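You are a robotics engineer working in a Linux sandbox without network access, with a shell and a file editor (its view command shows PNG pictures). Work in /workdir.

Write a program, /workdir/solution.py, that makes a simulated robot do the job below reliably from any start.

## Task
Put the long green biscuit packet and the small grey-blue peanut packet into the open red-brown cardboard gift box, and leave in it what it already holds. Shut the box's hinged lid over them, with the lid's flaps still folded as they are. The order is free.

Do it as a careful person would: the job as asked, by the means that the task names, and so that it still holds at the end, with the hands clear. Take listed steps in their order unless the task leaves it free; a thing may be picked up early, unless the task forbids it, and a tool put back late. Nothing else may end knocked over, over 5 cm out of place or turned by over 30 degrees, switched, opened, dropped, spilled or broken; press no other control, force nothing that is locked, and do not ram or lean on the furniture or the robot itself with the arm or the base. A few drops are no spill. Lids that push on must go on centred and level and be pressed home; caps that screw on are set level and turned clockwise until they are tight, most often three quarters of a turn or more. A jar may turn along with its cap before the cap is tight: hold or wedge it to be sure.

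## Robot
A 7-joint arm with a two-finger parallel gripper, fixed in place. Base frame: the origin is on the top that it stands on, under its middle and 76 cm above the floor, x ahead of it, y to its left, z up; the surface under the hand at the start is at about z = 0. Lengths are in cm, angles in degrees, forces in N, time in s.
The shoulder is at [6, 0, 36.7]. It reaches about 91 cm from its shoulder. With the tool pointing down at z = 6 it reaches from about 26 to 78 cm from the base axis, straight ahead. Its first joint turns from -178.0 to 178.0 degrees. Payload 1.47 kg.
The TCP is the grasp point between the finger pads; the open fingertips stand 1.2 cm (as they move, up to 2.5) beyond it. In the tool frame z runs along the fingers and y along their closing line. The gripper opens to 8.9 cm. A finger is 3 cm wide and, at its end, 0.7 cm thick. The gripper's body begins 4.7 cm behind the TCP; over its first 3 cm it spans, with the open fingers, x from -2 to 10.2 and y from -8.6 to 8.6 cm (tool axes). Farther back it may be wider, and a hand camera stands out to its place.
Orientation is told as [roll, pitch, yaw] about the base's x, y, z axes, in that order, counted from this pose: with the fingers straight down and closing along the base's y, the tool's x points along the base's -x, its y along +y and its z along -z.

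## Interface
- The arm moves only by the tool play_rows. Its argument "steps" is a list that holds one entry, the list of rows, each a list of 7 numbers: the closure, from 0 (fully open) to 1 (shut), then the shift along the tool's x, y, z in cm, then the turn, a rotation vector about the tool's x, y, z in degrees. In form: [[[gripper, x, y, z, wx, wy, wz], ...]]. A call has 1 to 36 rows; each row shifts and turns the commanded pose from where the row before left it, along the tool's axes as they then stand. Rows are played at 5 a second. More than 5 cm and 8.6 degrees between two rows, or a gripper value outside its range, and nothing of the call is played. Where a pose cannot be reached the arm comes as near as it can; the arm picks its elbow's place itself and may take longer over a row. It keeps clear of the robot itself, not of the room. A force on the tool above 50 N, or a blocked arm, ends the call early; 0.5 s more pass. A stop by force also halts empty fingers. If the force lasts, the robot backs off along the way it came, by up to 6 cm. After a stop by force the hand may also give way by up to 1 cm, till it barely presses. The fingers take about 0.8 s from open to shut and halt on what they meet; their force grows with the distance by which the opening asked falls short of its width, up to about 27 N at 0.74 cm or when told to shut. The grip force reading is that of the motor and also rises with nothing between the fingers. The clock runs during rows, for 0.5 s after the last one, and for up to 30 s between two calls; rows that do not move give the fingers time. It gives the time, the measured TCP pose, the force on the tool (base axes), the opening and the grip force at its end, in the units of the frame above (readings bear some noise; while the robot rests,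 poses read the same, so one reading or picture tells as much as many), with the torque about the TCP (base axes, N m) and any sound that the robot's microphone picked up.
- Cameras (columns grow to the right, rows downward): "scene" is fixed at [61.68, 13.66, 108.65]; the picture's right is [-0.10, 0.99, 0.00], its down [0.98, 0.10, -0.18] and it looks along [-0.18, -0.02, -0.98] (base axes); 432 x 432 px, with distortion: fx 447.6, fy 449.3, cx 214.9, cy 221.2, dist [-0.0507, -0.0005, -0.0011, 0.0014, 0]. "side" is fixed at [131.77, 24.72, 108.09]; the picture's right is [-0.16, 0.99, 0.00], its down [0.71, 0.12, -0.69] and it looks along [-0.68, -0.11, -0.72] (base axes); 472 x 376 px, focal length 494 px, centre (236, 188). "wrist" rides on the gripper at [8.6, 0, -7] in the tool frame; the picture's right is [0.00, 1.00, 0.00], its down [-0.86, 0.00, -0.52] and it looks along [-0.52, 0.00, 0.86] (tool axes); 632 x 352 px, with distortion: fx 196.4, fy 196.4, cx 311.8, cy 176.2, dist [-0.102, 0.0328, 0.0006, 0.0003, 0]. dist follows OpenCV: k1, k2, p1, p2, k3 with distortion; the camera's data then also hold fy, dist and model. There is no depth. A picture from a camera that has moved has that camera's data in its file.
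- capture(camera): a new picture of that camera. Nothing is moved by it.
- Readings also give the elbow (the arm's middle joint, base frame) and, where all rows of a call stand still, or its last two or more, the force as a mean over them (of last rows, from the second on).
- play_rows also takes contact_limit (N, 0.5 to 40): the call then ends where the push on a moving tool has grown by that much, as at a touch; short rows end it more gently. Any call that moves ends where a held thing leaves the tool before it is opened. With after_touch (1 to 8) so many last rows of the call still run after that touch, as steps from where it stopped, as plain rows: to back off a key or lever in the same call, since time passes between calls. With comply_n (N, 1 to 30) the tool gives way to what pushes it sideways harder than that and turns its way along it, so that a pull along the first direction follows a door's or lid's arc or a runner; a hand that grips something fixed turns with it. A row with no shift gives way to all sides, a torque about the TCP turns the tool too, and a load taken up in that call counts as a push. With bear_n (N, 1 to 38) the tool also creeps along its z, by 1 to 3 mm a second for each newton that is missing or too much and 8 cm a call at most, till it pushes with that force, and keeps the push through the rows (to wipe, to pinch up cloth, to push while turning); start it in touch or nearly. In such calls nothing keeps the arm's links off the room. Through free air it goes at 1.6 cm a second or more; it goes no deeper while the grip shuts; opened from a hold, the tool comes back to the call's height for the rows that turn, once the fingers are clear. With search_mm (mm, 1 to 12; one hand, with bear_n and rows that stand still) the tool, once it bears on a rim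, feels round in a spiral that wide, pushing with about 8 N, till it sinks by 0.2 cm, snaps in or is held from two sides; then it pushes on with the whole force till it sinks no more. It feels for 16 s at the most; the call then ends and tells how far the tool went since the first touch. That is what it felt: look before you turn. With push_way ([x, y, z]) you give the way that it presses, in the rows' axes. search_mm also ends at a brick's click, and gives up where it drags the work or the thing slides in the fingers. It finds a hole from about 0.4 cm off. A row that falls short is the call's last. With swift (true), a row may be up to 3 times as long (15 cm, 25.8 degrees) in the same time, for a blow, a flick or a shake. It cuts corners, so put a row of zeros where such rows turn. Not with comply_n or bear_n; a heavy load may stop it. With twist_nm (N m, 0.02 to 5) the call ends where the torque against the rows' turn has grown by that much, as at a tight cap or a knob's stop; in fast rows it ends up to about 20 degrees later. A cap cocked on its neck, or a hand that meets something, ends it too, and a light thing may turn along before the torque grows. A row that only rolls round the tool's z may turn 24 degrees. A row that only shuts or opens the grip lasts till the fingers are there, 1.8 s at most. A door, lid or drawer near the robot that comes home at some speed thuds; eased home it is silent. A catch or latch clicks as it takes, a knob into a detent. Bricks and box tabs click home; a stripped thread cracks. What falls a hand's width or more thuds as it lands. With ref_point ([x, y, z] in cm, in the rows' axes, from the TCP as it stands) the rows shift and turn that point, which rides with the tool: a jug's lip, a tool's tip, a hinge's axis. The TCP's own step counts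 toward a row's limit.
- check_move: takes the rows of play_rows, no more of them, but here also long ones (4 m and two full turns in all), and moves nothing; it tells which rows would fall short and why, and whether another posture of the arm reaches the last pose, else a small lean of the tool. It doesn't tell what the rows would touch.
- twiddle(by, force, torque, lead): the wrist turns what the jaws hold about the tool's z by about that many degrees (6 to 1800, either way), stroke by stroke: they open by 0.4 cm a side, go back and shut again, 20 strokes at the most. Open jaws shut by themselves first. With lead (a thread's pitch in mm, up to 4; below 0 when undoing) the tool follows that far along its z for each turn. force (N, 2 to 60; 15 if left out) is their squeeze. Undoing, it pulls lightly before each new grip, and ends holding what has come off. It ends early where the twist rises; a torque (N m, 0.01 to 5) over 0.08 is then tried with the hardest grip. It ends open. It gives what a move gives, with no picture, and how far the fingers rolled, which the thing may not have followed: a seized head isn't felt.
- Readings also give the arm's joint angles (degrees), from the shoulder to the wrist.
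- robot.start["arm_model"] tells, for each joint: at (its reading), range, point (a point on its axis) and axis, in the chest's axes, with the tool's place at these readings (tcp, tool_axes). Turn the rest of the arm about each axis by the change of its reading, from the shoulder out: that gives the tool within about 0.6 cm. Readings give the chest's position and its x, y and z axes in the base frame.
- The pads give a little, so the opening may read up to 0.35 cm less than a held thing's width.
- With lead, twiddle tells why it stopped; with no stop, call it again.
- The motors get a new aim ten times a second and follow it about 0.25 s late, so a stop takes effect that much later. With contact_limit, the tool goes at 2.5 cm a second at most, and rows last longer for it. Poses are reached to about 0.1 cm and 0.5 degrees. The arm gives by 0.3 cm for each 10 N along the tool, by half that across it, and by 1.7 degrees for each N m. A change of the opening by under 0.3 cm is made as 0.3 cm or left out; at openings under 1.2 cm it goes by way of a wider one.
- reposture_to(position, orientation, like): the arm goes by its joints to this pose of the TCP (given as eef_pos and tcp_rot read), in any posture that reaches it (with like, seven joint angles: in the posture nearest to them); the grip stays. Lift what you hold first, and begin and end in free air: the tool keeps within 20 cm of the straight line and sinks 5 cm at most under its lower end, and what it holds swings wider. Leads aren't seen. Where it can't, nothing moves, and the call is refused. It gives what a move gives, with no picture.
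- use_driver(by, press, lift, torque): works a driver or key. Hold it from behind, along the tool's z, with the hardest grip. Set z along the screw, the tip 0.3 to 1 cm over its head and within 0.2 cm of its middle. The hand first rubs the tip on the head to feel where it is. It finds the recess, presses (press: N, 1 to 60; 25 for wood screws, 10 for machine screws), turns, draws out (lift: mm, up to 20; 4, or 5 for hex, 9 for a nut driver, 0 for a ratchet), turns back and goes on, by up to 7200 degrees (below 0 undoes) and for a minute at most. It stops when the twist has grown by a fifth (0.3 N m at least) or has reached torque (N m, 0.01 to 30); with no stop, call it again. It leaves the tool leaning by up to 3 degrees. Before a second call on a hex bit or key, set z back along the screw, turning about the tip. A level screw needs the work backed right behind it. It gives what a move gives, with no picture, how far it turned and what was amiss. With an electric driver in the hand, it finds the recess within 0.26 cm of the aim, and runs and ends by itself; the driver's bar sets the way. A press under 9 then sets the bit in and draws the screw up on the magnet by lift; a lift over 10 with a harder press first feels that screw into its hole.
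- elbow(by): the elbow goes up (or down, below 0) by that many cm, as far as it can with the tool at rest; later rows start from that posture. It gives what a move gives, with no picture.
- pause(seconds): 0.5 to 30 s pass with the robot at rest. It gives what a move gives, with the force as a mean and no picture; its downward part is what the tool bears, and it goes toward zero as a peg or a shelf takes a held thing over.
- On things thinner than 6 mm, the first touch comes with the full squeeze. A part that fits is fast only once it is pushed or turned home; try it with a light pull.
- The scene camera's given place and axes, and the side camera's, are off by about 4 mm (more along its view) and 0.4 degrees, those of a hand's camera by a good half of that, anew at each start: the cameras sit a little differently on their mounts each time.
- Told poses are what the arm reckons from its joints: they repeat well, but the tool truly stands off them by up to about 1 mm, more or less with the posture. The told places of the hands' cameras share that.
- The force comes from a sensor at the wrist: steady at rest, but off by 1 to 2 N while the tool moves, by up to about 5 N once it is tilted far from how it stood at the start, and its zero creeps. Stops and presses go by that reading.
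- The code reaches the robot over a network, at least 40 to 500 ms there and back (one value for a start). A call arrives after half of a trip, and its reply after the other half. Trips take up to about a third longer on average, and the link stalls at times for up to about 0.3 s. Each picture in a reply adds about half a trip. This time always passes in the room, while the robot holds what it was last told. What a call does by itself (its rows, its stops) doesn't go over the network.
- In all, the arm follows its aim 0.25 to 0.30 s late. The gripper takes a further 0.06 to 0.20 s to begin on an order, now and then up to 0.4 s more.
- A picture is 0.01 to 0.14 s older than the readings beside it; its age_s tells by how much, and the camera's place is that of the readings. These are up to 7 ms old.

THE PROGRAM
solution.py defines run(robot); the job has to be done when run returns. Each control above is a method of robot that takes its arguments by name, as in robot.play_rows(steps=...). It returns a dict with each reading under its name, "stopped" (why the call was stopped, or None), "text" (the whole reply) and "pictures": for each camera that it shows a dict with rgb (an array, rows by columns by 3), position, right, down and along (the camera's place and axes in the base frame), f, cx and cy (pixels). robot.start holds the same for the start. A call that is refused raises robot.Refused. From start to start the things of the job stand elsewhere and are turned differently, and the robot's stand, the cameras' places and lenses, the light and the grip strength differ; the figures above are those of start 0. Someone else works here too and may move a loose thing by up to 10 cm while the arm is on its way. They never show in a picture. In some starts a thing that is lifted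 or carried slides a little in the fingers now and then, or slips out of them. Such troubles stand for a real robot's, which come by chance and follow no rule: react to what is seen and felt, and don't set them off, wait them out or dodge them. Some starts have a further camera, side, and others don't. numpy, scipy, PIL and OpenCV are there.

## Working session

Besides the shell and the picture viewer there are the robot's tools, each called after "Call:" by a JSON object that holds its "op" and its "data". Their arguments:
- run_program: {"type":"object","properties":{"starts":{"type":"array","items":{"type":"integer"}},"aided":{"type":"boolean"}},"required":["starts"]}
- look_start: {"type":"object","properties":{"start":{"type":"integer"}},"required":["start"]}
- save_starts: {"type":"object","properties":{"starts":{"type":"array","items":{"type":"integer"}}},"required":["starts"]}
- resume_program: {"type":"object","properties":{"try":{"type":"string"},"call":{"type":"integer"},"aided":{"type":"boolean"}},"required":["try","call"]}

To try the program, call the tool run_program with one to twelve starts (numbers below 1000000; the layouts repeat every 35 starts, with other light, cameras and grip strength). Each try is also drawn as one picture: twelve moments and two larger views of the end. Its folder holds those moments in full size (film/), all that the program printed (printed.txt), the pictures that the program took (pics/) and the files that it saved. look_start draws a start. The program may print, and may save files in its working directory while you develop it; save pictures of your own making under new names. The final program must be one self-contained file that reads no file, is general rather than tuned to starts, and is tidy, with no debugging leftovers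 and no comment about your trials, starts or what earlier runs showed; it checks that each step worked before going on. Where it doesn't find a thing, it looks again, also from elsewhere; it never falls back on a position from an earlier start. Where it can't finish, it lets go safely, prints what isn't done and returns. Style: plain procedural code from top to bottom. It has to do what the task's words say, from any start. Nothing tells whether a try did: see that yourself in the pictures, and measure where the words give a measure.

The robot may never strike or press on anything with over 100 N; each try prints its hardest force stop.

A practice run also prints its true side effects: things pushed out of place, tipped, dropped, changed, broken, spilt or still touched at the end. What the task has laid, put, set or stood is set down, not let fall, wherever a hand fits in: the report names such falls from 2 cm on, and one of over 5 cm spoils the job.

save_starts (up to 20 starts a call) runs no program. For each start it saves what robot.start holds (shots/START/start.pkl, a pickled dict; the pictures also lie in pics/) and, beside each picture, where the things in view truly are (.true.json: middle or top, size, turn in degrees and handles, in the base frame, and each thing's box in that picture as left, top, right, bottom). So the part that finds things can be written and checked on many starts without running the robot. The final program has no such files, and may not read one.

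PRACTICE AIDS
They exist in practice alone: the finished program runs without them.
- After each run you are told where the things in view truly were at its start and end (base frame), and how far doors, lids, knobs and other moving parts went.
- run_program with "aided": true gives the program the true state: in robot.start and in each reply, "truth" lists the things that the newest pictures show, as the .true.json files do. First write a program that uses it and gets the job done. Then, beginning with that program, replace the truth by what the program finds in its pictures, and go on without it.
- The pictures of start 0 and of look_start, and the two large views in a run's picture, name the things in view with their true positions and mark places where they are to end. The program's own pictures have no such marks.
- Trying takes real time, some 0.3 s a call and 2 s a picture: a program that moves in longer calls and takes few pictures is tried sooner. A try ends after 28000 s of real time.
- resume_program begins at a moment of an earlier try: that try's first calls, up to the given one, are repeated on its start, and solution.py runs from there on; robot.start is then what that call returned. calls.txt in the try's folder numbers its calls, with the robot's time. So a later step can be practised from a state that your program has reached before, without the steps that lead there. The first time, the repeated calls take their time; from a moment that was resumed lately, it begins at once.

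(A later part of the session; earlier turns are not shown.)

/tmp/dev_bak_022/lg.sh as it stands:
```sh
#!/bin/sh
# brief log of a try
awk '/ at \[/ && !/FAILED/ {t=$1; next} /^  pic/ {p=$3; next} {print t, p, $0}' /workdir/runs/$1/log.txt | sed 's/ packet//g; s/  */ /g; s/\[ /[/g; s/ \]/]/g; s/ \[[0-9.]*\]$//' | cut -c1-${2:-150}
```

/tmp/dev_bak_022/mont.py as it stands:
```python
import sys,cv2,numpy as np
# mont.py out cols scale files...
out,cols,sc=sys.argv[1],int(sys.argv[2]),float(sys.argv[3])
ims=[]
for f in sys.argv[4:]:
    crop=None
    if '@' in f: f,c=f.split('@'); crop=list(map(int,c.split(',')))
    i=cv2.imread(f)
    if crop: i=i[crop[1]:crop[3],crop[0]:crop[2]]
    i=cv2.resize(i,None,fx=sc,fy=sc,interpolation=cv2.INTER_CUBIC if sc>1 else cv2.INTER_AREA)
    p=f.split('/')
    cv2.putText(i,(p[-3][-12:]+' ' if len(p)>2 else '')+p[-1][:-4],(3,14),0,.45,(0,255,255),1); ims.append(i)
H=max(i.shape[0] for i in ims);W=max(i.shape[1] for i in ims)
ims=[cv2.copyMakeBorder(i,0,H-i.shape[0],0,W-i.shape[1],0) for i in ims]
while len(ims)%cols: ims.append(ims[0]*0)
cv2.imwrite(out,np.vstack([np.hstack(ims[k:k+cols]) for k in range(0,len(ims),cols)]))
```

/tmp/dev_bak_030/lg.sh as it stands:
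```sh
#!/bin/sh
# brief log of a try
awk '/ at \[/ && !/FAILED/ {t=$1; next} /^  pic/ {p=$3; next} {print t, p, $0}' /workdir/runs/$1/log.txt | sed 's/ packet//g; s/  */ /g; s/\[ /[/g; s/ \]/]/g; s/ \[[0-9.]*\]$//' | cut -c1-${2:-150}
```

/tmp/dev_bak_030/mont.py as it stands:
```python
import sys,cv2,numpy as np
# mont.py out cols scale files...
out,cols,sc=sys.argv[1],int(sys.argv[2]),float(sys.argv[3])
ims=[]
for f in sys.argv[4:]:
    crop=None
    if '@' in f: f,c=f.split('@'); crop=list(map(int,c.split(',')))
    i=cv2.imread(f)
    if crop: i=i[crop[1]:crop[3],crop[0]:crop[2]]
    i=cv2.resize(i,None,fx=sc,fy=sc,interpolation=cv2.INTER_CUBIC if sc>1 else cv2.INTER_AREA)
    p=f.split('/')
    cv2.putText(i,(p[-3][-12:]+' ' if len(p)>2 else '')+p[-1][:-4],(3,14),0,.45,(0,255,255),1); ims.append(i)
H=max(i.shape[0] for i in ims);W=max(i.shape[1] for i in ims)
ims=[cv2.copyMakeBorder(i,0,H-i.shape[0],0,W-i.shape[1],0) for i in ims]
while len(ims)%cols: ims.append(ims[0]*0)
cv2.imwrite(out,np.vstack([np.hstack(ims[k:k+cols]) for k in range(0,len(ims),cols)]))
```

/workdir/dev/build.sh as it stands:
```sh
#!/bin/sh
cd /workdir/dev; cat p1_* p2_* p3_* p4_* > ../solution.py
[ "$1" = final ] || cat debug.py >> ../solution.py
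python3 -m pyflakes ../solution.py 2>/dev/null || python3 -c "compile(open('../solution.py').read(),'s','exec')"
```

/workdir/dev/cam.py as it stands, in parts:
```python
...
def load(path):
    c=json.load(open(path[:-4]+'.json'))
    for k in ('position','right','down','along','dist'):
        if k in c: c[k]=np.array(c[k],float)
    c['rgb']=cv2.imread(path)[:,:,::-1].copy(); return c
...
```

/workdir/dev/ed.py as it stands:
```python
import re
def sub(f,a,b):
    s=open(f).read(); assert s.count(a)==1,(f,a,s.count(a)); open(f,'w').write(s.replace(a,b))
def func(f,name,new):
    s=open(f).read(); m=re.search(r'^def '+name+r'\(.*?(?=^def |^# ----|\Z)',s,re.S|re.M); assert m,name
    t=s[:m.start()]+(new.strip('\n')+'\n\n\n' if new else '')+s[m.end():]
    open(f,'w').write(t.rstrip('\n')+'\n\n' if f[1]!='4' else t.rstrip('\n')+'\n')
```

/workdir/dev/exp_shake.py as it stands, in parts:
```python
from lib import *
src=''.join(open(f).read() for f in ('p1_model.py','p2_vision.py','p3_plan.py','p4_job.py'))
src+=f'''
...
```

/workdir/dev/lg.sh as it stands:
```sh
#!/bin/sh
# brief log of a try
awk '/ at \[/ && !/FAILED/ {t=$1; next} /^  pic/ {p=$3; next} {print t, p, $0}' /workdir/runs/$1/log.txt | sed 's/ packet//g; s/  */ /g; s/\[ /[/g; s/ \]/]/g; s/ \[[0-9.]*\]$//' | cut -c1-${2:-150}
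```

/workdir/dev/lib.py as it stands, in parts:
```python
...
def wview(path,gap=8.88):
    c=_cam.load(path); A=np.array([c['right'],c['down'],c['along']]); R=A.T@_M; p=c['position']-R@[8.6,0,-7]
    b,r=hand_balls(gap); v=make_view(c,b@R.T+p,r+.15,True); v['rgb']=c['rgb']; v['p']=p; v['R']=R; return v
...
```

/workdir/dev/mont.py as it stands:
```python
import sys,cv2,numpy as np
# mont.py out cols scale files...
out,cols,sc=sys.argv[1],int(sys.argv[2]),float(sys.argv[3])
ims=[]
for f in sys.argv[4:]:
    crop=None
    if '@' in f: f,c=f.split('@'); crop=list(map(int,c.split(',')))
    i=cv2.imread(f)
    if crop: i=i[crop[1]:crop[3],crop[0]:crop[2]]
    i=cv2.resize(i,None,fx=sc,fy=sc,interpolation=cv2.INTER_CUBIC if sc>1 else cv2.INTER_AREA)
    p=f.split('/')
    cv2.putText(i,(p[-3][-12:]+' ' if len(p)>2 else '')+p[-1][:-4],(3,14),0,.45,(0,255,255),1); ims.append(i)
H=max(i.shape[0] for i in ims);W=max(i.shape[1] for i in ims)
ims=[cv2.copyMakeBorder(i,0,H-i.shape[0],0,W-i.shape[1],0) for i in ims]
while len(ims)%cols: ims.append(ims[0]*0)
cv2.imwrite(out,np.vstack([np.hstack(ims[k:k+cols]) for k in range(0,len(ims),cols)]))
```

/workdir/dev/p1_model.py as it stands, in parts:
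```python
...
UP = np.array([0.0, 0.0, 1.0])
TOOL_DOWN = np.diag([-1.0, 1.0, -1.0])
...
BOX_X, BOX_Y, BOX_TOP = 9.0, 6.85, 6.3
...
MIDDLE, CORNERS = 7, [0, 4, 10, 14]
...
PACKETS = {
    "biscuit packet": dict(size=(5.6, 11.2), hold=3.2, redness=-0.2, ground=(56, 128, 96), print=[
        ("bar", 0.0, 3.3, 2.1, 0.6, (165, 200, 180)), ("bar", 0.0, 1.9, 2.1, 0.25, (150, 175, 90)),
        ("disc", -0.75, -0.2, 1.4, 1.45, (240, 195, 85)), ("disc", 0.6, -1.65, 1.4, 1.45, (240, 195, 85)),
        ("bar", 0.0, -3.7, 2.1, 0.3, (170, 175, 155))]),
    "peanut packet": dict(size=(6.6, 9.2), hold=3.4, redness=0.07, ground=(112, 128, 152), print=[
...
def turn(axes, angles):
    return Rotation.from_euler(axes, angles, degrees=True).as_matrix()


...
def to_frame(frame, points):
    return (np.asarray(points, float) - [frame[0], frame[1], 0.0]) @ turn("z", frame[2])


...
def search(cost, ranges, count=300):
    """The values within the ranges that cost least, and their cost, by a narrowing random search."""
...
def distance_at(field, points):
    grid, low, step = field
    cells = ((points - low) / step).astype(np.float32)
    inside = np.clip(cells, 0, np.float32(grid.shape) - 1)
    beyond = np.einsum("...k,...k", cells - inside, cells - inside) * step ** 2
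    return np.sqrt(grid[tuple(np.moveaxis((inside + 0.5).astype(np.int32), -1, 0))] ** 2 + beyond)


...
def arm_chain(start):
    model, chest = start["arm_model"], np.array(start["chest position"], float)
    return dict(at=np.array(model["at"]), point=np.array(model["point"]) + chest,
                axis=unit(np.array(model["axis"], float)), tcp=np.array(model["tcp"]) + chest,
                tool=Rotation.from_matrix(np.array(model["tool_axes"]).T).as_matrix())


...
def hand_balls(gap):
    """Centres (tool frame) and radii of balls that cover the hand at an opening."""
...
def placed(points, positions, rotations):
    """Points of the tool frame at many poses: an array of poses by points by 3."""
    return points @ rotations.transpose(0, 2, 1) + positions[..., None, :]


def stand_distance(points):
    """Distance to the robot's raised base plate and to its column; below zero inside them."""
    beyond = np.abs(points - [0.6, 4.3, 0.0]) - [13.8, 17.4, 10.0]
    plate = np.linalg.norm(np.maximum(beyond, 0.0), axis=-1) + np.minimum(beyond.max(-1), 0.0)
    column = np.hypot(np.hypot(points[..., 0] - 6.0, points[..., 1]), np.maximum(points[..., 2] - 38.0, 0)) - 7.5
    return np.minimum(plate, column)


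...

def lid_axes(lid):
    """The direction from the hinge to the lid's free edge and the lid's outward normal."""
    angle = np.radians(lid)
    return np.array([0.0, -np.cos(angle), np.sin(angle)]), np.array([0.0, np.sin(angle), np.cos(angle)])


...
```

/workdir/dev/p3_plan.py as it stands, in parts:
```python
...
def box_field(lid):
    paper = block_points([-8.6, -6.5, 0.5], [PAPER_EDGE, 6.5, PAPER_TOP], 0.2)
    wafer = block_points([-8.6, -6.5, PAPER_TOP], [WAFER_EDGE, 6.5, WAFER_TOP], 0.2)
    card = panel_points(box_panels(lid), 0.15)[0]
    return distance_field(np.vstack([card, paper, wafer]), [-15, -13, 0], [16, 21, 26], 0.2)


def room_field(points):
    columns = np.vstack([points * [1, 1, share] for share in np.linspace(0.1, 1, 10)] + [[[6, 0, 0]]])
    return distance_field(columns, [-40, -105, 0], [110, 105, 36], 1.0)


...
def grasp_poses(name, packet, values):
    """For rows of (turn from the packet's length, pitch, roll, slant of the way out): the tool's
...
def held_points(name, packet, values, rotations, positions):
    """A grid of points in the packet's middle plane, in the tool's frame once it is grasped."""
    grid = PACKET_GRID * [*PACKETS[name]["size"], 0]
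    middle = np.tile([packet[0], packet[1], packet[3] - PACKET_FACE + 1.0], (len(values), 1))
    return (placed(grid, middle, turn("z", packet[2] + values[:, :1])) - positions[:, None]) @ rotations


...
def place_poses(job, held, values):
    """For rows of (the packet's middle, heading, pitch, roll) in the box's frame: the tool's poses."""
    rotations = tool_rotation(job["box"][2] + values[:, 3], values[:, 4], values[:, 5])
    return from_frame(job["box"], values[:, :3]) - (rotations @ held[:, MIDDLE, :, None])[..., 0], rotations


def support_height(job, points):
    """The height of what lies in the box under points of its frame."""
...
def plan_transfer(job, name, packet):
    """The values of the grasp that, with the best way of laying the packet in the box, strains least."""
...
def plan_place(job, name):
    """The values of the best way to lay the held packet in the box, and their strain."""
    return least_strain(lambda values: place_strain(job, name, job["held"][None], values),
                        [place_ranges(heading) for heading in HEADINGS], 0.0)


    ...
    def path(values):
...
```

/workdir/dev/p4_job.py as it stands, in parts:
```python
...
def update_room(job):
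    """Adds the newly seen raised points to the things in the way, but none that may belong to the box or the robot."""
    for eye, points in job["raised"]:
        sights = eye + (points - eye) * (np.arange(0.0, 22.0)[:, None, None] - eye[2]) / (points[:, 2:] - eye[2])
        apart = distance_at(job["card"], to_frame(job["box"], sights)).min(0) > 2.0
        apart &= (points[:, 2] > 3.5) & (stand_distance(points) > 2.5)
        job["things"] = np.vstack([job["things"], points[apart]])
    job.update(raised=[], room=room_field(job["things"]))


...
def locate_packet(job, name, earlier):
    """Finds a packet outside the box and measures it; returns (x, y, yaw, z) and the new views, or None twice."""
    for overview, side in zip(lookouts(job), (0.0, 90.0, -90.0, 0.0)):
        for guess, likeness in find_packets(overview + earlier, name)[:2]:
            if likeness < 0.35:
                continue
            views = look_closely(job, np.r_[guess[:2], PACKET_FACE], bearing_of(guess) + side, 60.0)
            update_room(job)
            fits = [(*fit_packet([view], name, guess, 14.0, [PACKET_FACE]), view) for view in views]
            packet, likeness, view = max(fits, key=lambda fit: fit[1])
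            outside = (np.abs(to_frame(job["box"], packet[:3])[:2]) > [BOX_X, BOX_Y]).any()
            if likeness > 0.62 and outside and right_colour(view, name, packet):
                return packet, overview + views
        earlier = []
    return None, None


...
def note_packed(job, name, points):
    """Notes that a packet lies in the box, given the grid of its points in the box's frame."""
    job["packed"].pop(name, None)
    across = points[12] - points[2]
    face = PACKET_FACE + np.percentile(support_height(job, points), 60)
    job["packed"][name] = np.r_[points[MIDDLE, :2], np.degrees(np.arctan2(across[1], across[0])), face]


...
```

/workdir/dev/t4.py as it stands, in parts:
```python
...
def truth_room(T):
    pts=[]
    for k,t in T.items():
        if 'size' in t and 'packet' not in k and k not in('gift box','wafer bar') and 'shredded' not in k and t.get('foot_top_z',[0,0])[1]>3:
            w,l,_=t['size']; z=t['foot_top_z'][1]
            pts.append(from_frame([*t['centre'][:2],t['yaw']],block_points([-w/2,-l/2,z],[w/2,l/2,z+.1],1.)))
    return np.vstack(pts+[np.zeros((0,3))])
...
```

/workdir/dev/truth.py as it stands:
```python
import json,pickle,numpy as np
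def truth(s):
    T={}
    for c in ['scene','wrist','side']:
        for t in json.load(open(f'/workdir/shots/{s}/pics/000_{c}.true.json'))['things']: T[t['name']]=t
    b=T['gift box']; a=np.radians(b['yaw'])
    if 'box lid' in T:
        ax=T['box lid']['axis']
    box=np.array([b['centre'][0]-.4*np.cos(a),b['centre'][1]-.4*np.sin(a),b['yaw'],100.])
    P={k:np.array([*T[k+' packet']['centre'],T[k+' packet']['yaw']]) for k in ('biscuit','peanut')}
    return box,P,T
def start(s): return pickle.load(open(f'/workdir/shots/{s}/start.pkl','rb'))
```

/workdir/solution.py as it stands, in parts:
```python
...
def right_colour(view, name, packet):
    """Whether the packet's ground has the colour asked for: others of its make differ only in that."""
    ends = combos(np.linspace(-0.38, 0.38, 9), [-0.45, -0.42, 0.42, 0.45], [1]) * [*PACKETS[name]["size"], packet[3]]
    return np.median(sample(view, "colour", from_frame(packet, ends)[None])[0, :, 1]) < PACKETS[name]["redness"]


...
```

View /workdir/runs/033_start318/film.png

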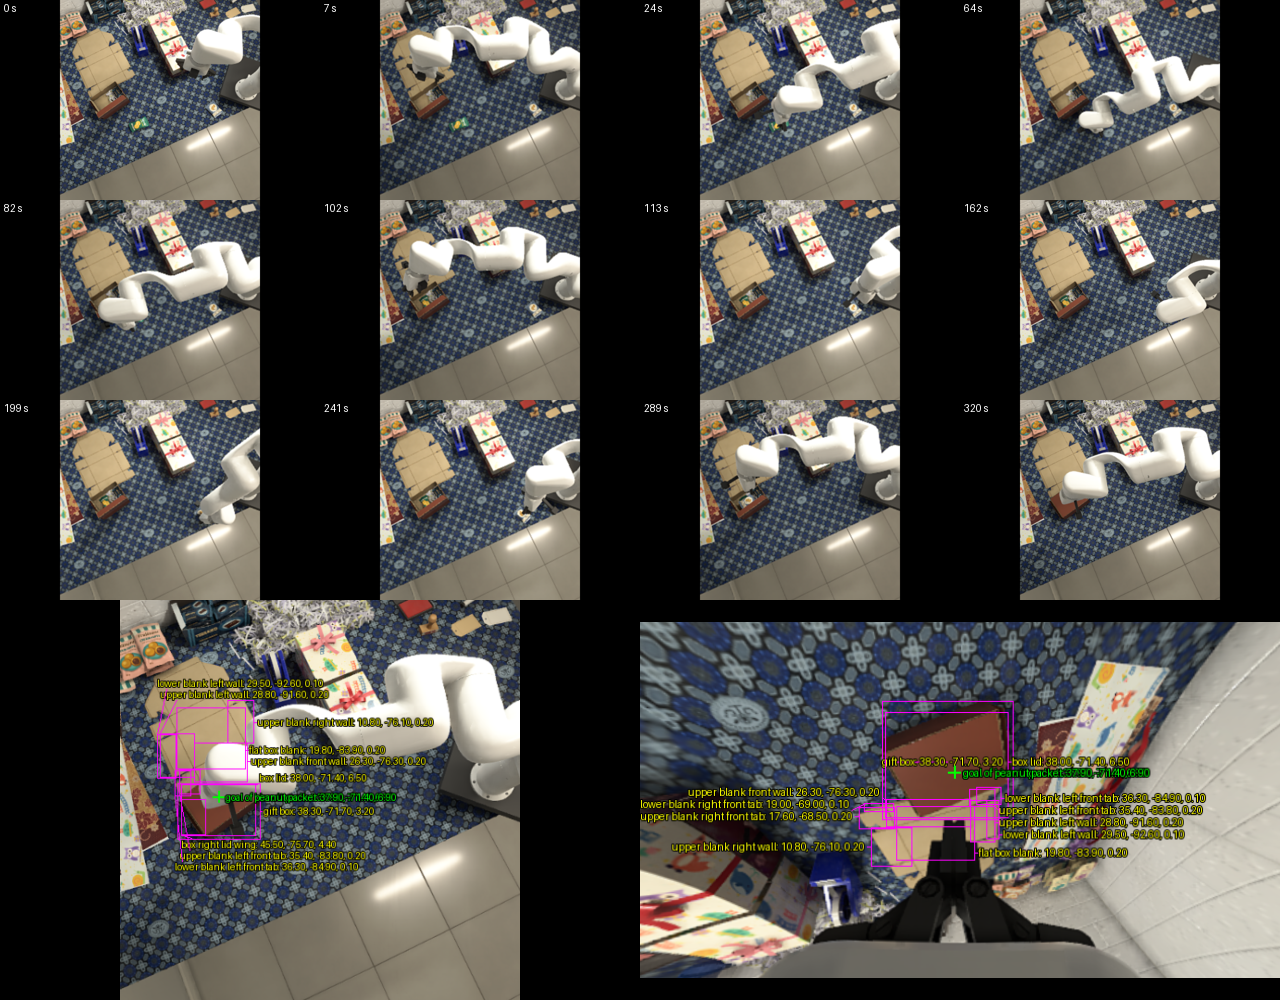

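```bash
cd /workdir/dev; P=../runs/033_start318/pics; Q=../runs/033_start313/pics; python3 mont.py /tmp/m.png 3 0.85 $P/030_wrist.png $P/042_wrist.png $P/050_wrist.png $P/088_wrist.png $P/090_wrist.png $P/129_wrist.png $Q/053_wrist.png $Q/088_wrist.png $Q/102_wrist.png; cat > /tmp/t.py <<'E'
from lib import *
for n in ('030','042','122'):
    v=wview(f'/workdir/runs/033_start318/pics/{n}_wrist.png'); b=np.array([38.0,-71.4,-32,100])
    print(n,to_frame(b,v['p']),Rotation.from_matrix(turn('z',32)@v['R']@TOOL_DOWN).as_euler('ZYX',degrees=True))
E
PYTHONPATH=. python3 /tmp/t.py; grep -h "adjust_place\|plan_place" ../runs/0[23]*/log.txt | grep biscuit | sed 's/.*-> (\[//; s/\].*//' | awk '{print $3}' | sort -n | tail -25 | tr '\n' ' '
```

```text
2.75 2.75 2.76 2.77 2.77 2.77 2.78 2.78 2.78 2.8 2.81 2.82 2.82 2.84 2.84 2.89 2.91 2.92 2.99 3.03 3.7 4.1 4.11 4.19 4.23 Traceback (most recent call last):
  File "/tmp/t.py", line 1, in <module>
    from lib import *
  File "/workdir/dev/lib.py", line 4, in <module>
    if _f[0]=='p' and _f[1].isdigit(): exec(compile(open(_d+'/'+_f).read(),_f,'exec'))
                                       ~~~~^^^^^^^^^^^^^^^^^^^^^^^^^^^^^^^^^^^^^^^^^^^
  File "p1_model.py", line 9, in <module>
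    import cv2
ModuleNotFoundError: No module named 'cv2'
```

View /tmp/m.png

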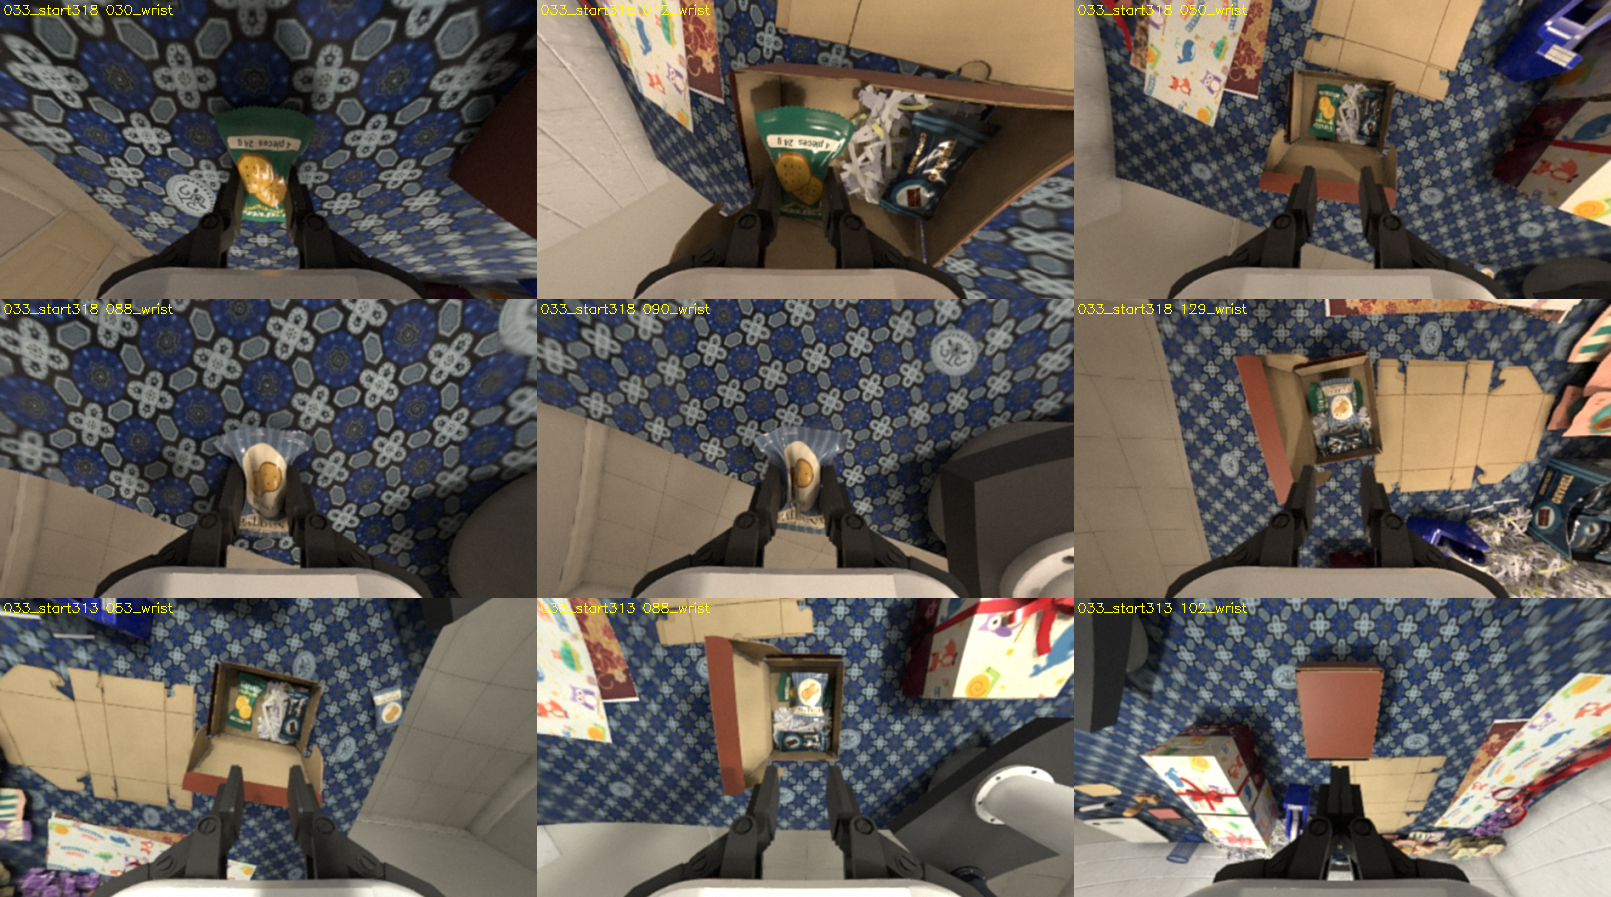

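```bash
cd /workdir/dev; cp /tmp/t.py t29.py; python3 t29.py; for f in ../runs/0[23]*/log.txt; do grep -h "adjust_place\|plan_place" $f | grep biscuit | tail -1 | sed "s|^|$f |; s|../runs/||; s|/log.txt||; s/ [a-z_]* (biscuit.*->//"; done | tr -d '[(' | awk '$4>2.8' ; cat t24.py
```

```text
030 [-5.4  21.46  2.99] [166.11  -6.11  -1.  ]
042 [1.04 0.26 9.7 ] [ 91.51  -0.64 -27.06]
122 [ 0.97 -0.96 10.02] [173.86  33.68  -7.58]
020_start155   0.44  -1.01   4.23   0.3   12.25 -12.84] 4.28) 4.9]
021_start165   3.53  -0.01   2.84 -91.01 -18.78  -0.41] 1.02) 5.4]
021_start166   1.91  -1.25   2.84   0.3  -18.09  -1.31] 1.84) 7.1]
021_start174   3.44  -0.     2.89 -91.79 -17.3   -0.02] 1.06) 4.7]
022_start180   3.56   0.02   2.81 -91.03 -19.72  -0.8 ] 1.03) 7.4]
023_start213  1.93 -1.36  3.7   0.47 31.93 -0.21] 2.89) 7.9]
032_start295   0.5   -0.92   4.1   -1.65  12.06 -13.59] 4.23) 0.6]
032_start306   2.05  -1.58   2.99 179.85  16.91  -1.29] 1.86) 1.1]
from lib import *
import time
exec(open('t4.py').read().split('card=box_field')[0].split('import time')[1])
card=box_field(100.); rng=np.random.default_rng(1)
for s in map(int,sys.argv[1:]):
    box,P,T=truth(s); job=dict(arm=arm_chain(start(s)),box=box,card=card,room=room_field(truth_room(T)),packed={},held=None,failed=[])
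    out=unit(box[:2]-[6,0]); o=''; t=time.process_time()
    for d in (0,0,0,4,8,-8):
        job['box']=box+np.r_[d*out+rng.normal(size=2)*.2,rng.normal(),0]
        v,c=plan_lid(job); o+=f' {d}: {c:.1f} (h{v[2]:.0f} p{v[3]:.0f} r{v[4]:.0f})'
    print(s,'r%.0f'%np.hypot(box[0]-6,box[1]),o,'%.1fs'%((time.process_time()-t)/6),flush=True)
```

```bash
cd /workdir/dev; cat t4.py | head -30; cat > t30.py <<'E'
import lib
from lib import *
import time
exec(open('t4.py').read().split('card=box_field')[0].split('import time')[1])
card=box_field(100.); rng=np.random.default_rng(1)
base=lib.place_strain
def falls(job,held,values):
    p,r=place_poses(job,held,values); pts=to_frame(job['box'],placed(held,p,r)); return pts[:,MIDDLE,2]-1-support_height(job,pts).mean(1)
for s in map(int,sys.argv[1:]):
    box,P,T=truth(s); job=dict(arm=arm_chain(start(s)),box=box,card=card,room=room_field(truth_room(T)),packed={},held=None,failed=[])
    for K in (0,1.0):
        lib.place_strain=lambda job,name,held,values: base(job,name,held,values)+K*np.maximum(falls(job,held,values)-1.6,0)*2
        job['packed']={}
        for name in PACKETS:
            pk=np.r_[P[name][:3],1.3]
            v,c=plan_transfer(job,name,pk); g=v[None,:4]; job['held']=held_points(name,pk,g,*grasp_poses(name,pk,g)[:2])[0]
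            w,c2=plan_place(job,name); p,r=place_poses(job,job['held'][None],w[None]); pts=to_frame(box,placed(job['held'][None],p,r))[0]
            cl=min((distance_at(card,to_frame(box,placed(hand_balls(gp)[0],p+h*UP,r)))-hand_balls(gp)[1]).min() for gp in (3.3,PACKETS[name]['size'][0]+.6) for h in (0,1.5,3,5))
            print(s,K,name[:4],v[:4].round(0),w.round(1),'cost %.1f base %.1f fall %.1f clear %.2f'%(c2,base(job,name,job['held'][None],w[None])[0],falls(job,job['held'][None],w[None])[0],cl),flush=True)
            note_packed(job,name,pts); job['held']=None
E
(python3 t30.py 3 26 25 & python3 t30.py 15 23 34 > /tmp/o2; wait; cat /tmp/o2)
```

```text
from lib import *
import time
def truth_room(T):
    pts=[]
    for k,t in T.items():
        if 'size' in t and 'packet' not in k and k not in('gift box','wafer bar') and 'shredded' not in k and t.get('foot_top_z',[0,0])[1]>3:
            w,l,_=t['size']; z=t['foot_top_z'][1]
            pts.append(from_frame([*t['centre'][:2],t['yaw']],block_points([-w/2,-l/2,z],[w/2,l/2,z+.1],1.)))
    return np.vstack(pts+[np.zeros((0,3))])
card=box_field(100.)
for s in map(int,sys.argv[1:]):
    box,P,T=truth(s); job=dict(arm=arm_chain(start(s)),box=box,card=card,room=room_field(truth_room(T)),packed={},held=None)
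    for n in ('biscuit','peanut'):
        name=n+' packet'; pk=np.array([*P[n][:2],P[n][3],1.3]); t=time.time()
        v,c=plan_transfer(job,name,pk); g=v[None,:4]; held=held_points(name,pk,g,*grasp_poses(name,pk,g)[:2])
        gs=grasp_strain(job,name,pk,g)[0]; pts=to_frame(box,placed(held,*place_poses(job,held,v[None,4:])))[0]
        ax=pts[9]-pts[5]; nrm=unit(np.cross(ax,pts[12]-pts[2]))
        print(s,n[:4],f'{c:5.1f} g{gs:4.1f}',v[:4].round(1),v[4:].round(1),'tilt',round(np.degrees(np.arccos(abs(nrm[2])))),f'{time.time()-t:.1f}s')
        job['packed'][name]=np.array([*pts[7,:2],np.degrees(np.arctan2(ax[1],ax[0]))-90,1.3])
    t=time.time(); v,c=plan_lid(job); print(s,'lid ',f'{c:5.1f}',v.round(1),f'{time.time()-t:.1f}s',flush=True)Traceback (most recent call last):
  File "/workdir/dev/t30.py", line 15, in <module>
    pk=np.r_[P[name][:3],1.3]
             ~^^^^^^
KeyError: 'biscuit packet'
Traceback (most recent call last):
  File "/workdir/dev/t30.py", line 15, in <module>
    pk=np.r_[P[name][:3],1.3]
             ~^^^^^^
KeyError: 'biscuit packet'
```

```bash
cd /workdir/dev; sed -i 's/pk=np.r_\[P\[name\]\[:3\],1.3\]/n=name.split()[0]; pk=np.array([*P[n][:2],P[n][3],1.3])/' t30.py; (OMP_NUM_THREADS=1 python3 t30.py 3 26 25 & OMP_NUM_THREADS=1 python3 t30.py 15 23 34 > /tmp/o2; wait; cat /tmp/o2)
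```

```text
3 0 bisc [180.   6.  -1.   0.] [ 1.8 -1.5  4.2 -2.1 28.5  0.5] cost 3.4 base 3.4 fall 2.5 clear 0.92
3 0 pean [168. -23.  -2.   0.] [  0.8  -1.1   3.9 176.4 -30.9   4.7] cost 2.4 base 2.4 fall 1.3 clear 0.82
3 1.0 bisc [178.   6.  -2.   1.] [  0.8  -0.1   3.2 -92.2   3.1 -21.2] cost 4.1 base 4.1 fall 1.6 clear 0.22
3 1.0 pean [-9. 27.  4.  0.] [ 1.4 -1.   3.7  0.6 34.  -3. ] cost 2.2 base 2.2 fall 1.1 clear 0.80
26 0 bisc [188.  37.  -5.   0.] [  2.4  -0.    2.9 127.8  37.1   1. ] cost 1.8 base 1.8 fall 1.4 clear 0.82
26 0 pean [179.  -6.   1.   1.] [  2.1  -0.4   3.7  18.2 -16.2 -10.1] cost 1.9 base 1.9 fall 1.2 clear 0.81
26 1.0 bisc [185.  37.  -5.   1.] [  2.5   0.    2.9 124.3  34.9  -0.6] cost 1.7 base 1.7 fall 1.4 clear 0.78
26 1.0 pean [-0. -4. -1.  0.] [  2.   -0.2   3.7  20.7 -15.6 -11.6] cost 1.9 base 1.9 fall 1.3 clear 1.05
25 0 bisc [181.  -9.   1.   0.] [  3.5   0.    2.8 -91.3 -19.9  -0.2] cost 1.0 base 1.0 fall 1.6 clear 0.75
25 0 pean [ -1. -12.  -0.   0.] [  3.4   0.3   3.3 -90.1 -18.4  -0.6] cost 1.6 base 1.6 fall 1.1 clear 0.92
25 1.0 bisc [179.  -7.   0.   0.] [  3.5  -0.1   2.8 -89.9 -16.6  -0.1] cost 1.1 base 1.1 fall 1.6 clear 0.75
25 1.0 pean [  1. -13.  -0.   0.] [  3.3  -0.    3.3 -90.1 -18.    0.9] cost 1.6 base 1.6 fall 1.0 clear 0.92
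15 0 bisc [179.  -7.   0.   0.] [  3.5  -0.    2.8 -89.7 -16.1  -0.3] cost 0.9 base 0.9 fall 1.6 clear 0.75
15 0 pean [-1. -6.  1.  0.] [ 2.4 -0.3  3.3 -2.2 -6.1 -8.4] cost 1.6 base 1.6 fall 0.9 clear 0.88
15 1.0 bisc [-2. -8.  0.  0.] [  3.5  -0.    2.8 -89.7 -15.8  -0.3] cost 0.9 base 0.9 fall 1.6 clear 0.75
15 1.0 pean [-1. -6.  1.  0.] [ 2.4 -0.3  3.3 -1.4 -7.2 -8.3] cost 1.6 base 1.6 fall 0.9 clear 0.88
23 0 bisc [15. 34. -6.  1.] [ 3.5  0.   2.4 95.  30.5  2.2] cost 1.1 base 1.1 fall 1.2 clear 0.62
23 0 pean [  1. -15.   0.   0.] [  3.4   0.1   3.2 -87.1 -18.4  -5.1] cost 1.5 base 1.5 fall 1.0 clear 1.05
23 1.0 bisc [15. 34. -6.  1.] [ 3.6 -0.1  2.4 94.6 30.2  2.6] cost 1.0 base 1.0 fall 1.2 clear 0.62
23 1.0 pean [180. -13.   0.   0.] [  3.4   0.    3.3 -86.9 -18.2  -4.8] cost 1.6 base 1.6 fall 1.1 clear 1.05
34 0 bisc [ 1. -5.  0.  0.] [  3.5   0.    2.9 -89.4 -17.2  -0.3] cost 1.0 base 1.0 fall 1.6 clear 0.75
34 0 pean [ -0. -17.  -0.   0.] [  3.4   0.    3.2 -89.5 -19.   -1.6] cost 1.5 base 1.5 fall 1.0 clear 1.05
34 1.0 bisc [179. -10.  -0.   1.] [  3.5   0.    2.8 -89.1 -17.6  -0.3] cost 0.9 base 0.9 fall 1.5 clear 0.75
34 1.0 pean [ -1. -18.  -0.   0.] [  3.4   0.9   3.2 -88.6 -20.9  -1.2] cost 1.5 base 1.5 fall 1.1 clear 0.92
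```

```bash
cd /workdir/dev; ./lg.sh 032_start295 170 | grep "plan_\|adjust\|fit_open\|held"; cat > t31.py <<'E'
from lib import *
import re,glob
for r in sys.argv[1:]:
    for d in sorted(glob.glob(f'../runs/{r}')):
        L=open(d+'/log.txt').read(); box=np.array(re.search(r'fit_open_box.*-> \(\[(.*?)\]',L).group(1).split(),float)
        T=np.load(d+'/things.npy').astype(float); B=to_frame(box,T); near=B[np.hypot(B[:,0],B[:,1])<24]
        print(d[-12:],len(T),len(near),np.unique(np.round(near/3)*3,axis=0).astype(int).tolist()[:8])
E
python3 t31.py "032_*"
```

```text
21.1 #6 fit_open_box ([43.5 15.1 68. 100.]) -> ([43.42 14.65 67.2 100.] 0.83)
38.1 #11 plan_transfer (biscuit [44.15 54.45 84. 1.3]) -> ([179.55 10.22 -0.5 0.34 0.44 -1.23 4.43 3.77 13.36 -11.64] 4.63)
77.8 #14 held [-0.02 0.03 0.12] swing -0.0 q 0.98
81.0 #14 plan_place (biscuit) -> ([-0.04 -0.98 4.11 -4.65 9.55 -12.75] 4.51)
92.7 #15 held [-0.01 0.03 0.08] swing -0.1 q 0.67
92.7 #16 adjust_place (biscuit [-0.04 -0.98 4.11 -4.65 9.55 -12.75]) -> ([0.55 -1.12 4.19 1.35 12.39 -11.42] 4.28)
97.6 #17 held [-0.09 0.04 0.13] swing 0.3 q 0.91
97.6 #17 adjust_place (biscuit [0.55 -1.12 4.19 1.35 12.39 -11.42]) -> ([0.5 -0.92 4.1 -1.65 12.06 -13.59] 4.23)
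122.1 #23 plan_transfer (peanut [25.55 24.15 184. 1.3]) -> ([0.54 15.7 -0.55 0.33 -0.36 -0.58 4.47 -14.54 14.95 -16.81] 4.15)
163.8 #27 held [-0.2 -0.06 0.34] swing 0.4 q 0.94
167.0 #27 plan_place (peanut) -> ([-0.47 -0.74 4.09 -9.32 14.54 -14.78] 3.26)
182.9 #28 held [-0.09 -0.07 0.16] swing 0.4 q 0.89
182.9 #29 adjust_place (peanut [-0.47 -0.74 4.09 -9.32 14.54 -14.78]) -> ([-0.4 -0.69 3.94 -9.54 15.14 -14.45] 3.20)
187.4 #30 held [-0.06 0.01 0.06] swing -0.0 q 0.96
187.4 #30 adjust_place (peanut [-0.4 -0.69 3.94 -9.54 15.14 -14.45]) -> ([-0.38 -0.65 4.06 -11.24 15.76 -15.08] 3.24)
200.4 #31 plan_lid () -> ([-2.45 11.31 -111.24 -10.78 -4.84] 0.09)
032_start295 3181 153 [[-24, 3, 12], [-24, 6, 12], [-24, 9, 12], [-21, 6, 12], [-21, 9, 12], [-18, -15, 6], [-18, -15, 9], [3, 0, 18]]
032_start296 7384 5463 [[-24, -9, 12], [-24, -6, 12], [-24, -3, 12], [-24, 0, 6], [-24, 0, 9], [-24, 0, 12], [-24, 3, 12], [-21, -15, 12]]
032_start297 7490 0 []
032_start298 1519 594 [[-9, 21, 12], [-9, 24, 12], [-6, 15, 6], [-6, 18, 12], [-6, 21, 12], [-6, 24, 12], [-3, 15, 6], [-3, 15, 12]]
032_start299 13387 0 []
032_start300 9173 3617 [[15, -9, 6], [15, -9, 12], [15, -9, 15], [15, -6, 12], [15, -6, 15], [15, 15, 9], [15, 18, 9], [18, -12, 12]]
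032_start301 4988 355 [[-21, -15, 12], [-21, -12, 12], [-21, -9, 12], [-18, -18, 6], [-18, -18, 12], [-18, -15, 6], [-18, -15, 12], [-18, -12, 6]]
032_start302 3711 0 []
032_start304 7383 0 []
032_start305 2816 0 []
032_start306 4196 0 []
032_start307 9726 728 [[18, -15, 12], [18, -12, 6], [18, -12, 9], [18, -12, 12], [18, 9, 9], [18, 12, 6], [18, 12, 9], [21, -15, 12]]
```

```bash
cd /workdir/dev; cat > t31.py <<'E'
from lib import *
import re,glob,os
for d in sorted(glob.glob('../runs/0[23]*')):
    if not os.path.exists(d+'/things.npy') or not os.path.exists(d+'/log.txt') or d.split('/')[-1][:3] not in ('020','021','023','030','032'): continue
    L=open(d+'/log.txt').read(); box=np.array(re.search(r'fit_open_box.*-> \(\[(.*?)\]',L).group(1).split(),float)
    T=np.load(d+'/things.npy').astype(float); B=to_frame(box,T); near=B[(np.abs(B[:,0])<15)&(np.abs(B[:,1]-1)<14)]
    if len(near): print(d[-12:],int(d.split('start')[1])%35,len(T),len(near),np.unique(np.round(near/3)*3,axis=0).astype(int).tolist()[:8])
E
python3 t31.py
```

```text
Traceback (most recent call last):
  File "/workdir/dev/t31.py", line 5, in <module>
    L=open(d+'/log.txt').read(); box=np.array(re.search(r'fit_open_box.*-> \(\[(.*?)\]',L).group(1).split(),float)
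                                              ^^^^^^^^^^^^^^^^^^^^^^^^^^^^^^^^^^^^^^^^^^^^^^^^^^
AttributeError: 'NoneType' object has no attribute 'group'
```

```bash
cd /workdir/dev; sed -i "s/r'fit_open_box\.\*-> \\\\(\\\\\[(\.\*?)\\\\\]'/r'fit_(?:open_)?box .*?\\\\(\\\\[([^\\\\]]*?)100\\\\. *\\\\] 0\\\\.[6-9]'/; s/group(1).split(),float)/group(1).split()[:3],float)/" t31.py; cat t31.py; python3 t31.py
```

```text
from lib import *
import re,glob,os
for d in sorted(glob.glob('../runs/0[23]*')):
    if not os.path.exists(d+'/things.npy') or not os.path.exists(d+'/log.txt') or d.split('/')[-1][:3] not in ('020','021','023','030','032'): continue
    L=open(d+'/log.txt').read(); box=np.array(re.search(r'fit_(?:open_)?box .*?\(\[([^\]]*?)100\. *\] 0\.[6-9]',L).group(1).split()[:3],float)
    T=np.load(d+'/things.npy').astype(float); B=to_frame(box,T); near=B[(np.abs(B[:,0])<15)&(np.abs(B[:,1]-1)<14)]
    if len(near): print(d[-12:],int(d.split('start')[1])%35,len(T),len(near),np.unique(np.round(near/3)*3,axis=0).astype(int).tolist()[:8])
020_start152 12 1451 499 [[6, 12, 12], [6, 15, 12], [9, 12, 12], [9, 15, 12], [9, 15, 15], [12, 12, 12], [15, 9, 12], [15, 12, 12]]
020_start155 15 3207 67 [[3, -3, 18], [3, 0, 18], [6, 0, 18], [9, 0, 18]]
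020_start156 16 6808 1416 [[-15, -12, 12], [-15, -12, 15], [-15, -9, 12], [-15, -6, 12], [-15, -6, 15], [-15, -3, 12], [-15, 0, 6], [-15, 0, 12]]
020_start160 20 9231 14 [[15, -9, 6], [15, -9, 12]]
021_start169 29 20037 1799 [[-15, 12, 12], [-15, 12, 15], [-15, 15, 12], [-12, 12, 6], [-12, 12, 12], [-12, 12, 15], [-12, 15, 12], [-9, 12, 6]]
023_start219 9 7937 25 [[-6, 3, 18], [-6, 6, 18], [-3, 3, 18], [-3, 6, 18]]
023_start229 19 14013 1 [[9, -9, 6]]
023_start230 20 9635 14 [[15, -9, 6], [15, -9, 12]]
030_start239 29 7322 545 [[-15, 12, 12], [-15, 15, 12], [-12, 12, 12], [-12, 15, 12], [-9, 12, 6], [-9, 12, 12], [-9, 15, 12], [-6, 12, 6]]
032_start295 15 3181 31 [[3, 0, 18], [6, 0, 18]]
032_start296 16 7384 1457 [[-15, -12, 12], [-15, -12, 15], [-15, -9, 12], [-15, -6, 12], [-15, -3, 12], [-15, 0, 6], [-15, 0, 12], [-15, 3, 12]]
032_start300 20 9173 9 [[15, -9, 12]]
```

```bash
cd /workdir/dev; cat > /tmp/e.py <<'E'
from ed import *
sub('p1_model.py','''def lid_axes(lid):''','''def beside_box(box, points, margin):
    """Whether points lie beyond the ground that the box stands on by more than a margin."""
    return (np.abs(to_frame(box, points)[..., :2]) > [BOX_X + margin, BOX_Y + margin]).any(-1)


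def lid_axes(lid):''')
sub('p4_job.py','''        apart &= (points[:, 2] > 3.5) & (stand_distance(points) > 2.5)''',
'''        apart &= beside_box(job["box"], points, 2.5) & (points[:, 2] > 3.5) & (stand_distance(points) > 2.5)''')
sub('p4_job.py','''            outside = (np.abs(to_frame(job["box"], packet[:3])[:2]) > [BOX_X, BOX_Y]).any()
            if likeness > 0.62 and outside and right_colour(view, name, packet):''',
'''            if likeness > 0.62 and beside_box(job["box"], packet[:3], 0.0) and right_colour(view, name, packet):''')
E
PYTHONPATH=. python3 /tmp/e.py; ./build.sh final; awk 'length>120' ../solution.py; python3 -c "
from lib import *
b=np.array([40,10,30,100.]); print(beside_box(b,np.zeros((0,3)),2.5),beside_box(b,np.array([41,11,80.]),0.),beside_box(b,np.array([[41,11,8.],[60,11,8]]),2.5))"; md5sum ../solution.py
```

```text
[] False [False  True]
b379d1362ef032092e28638eedf39b73  ../solution.py
```

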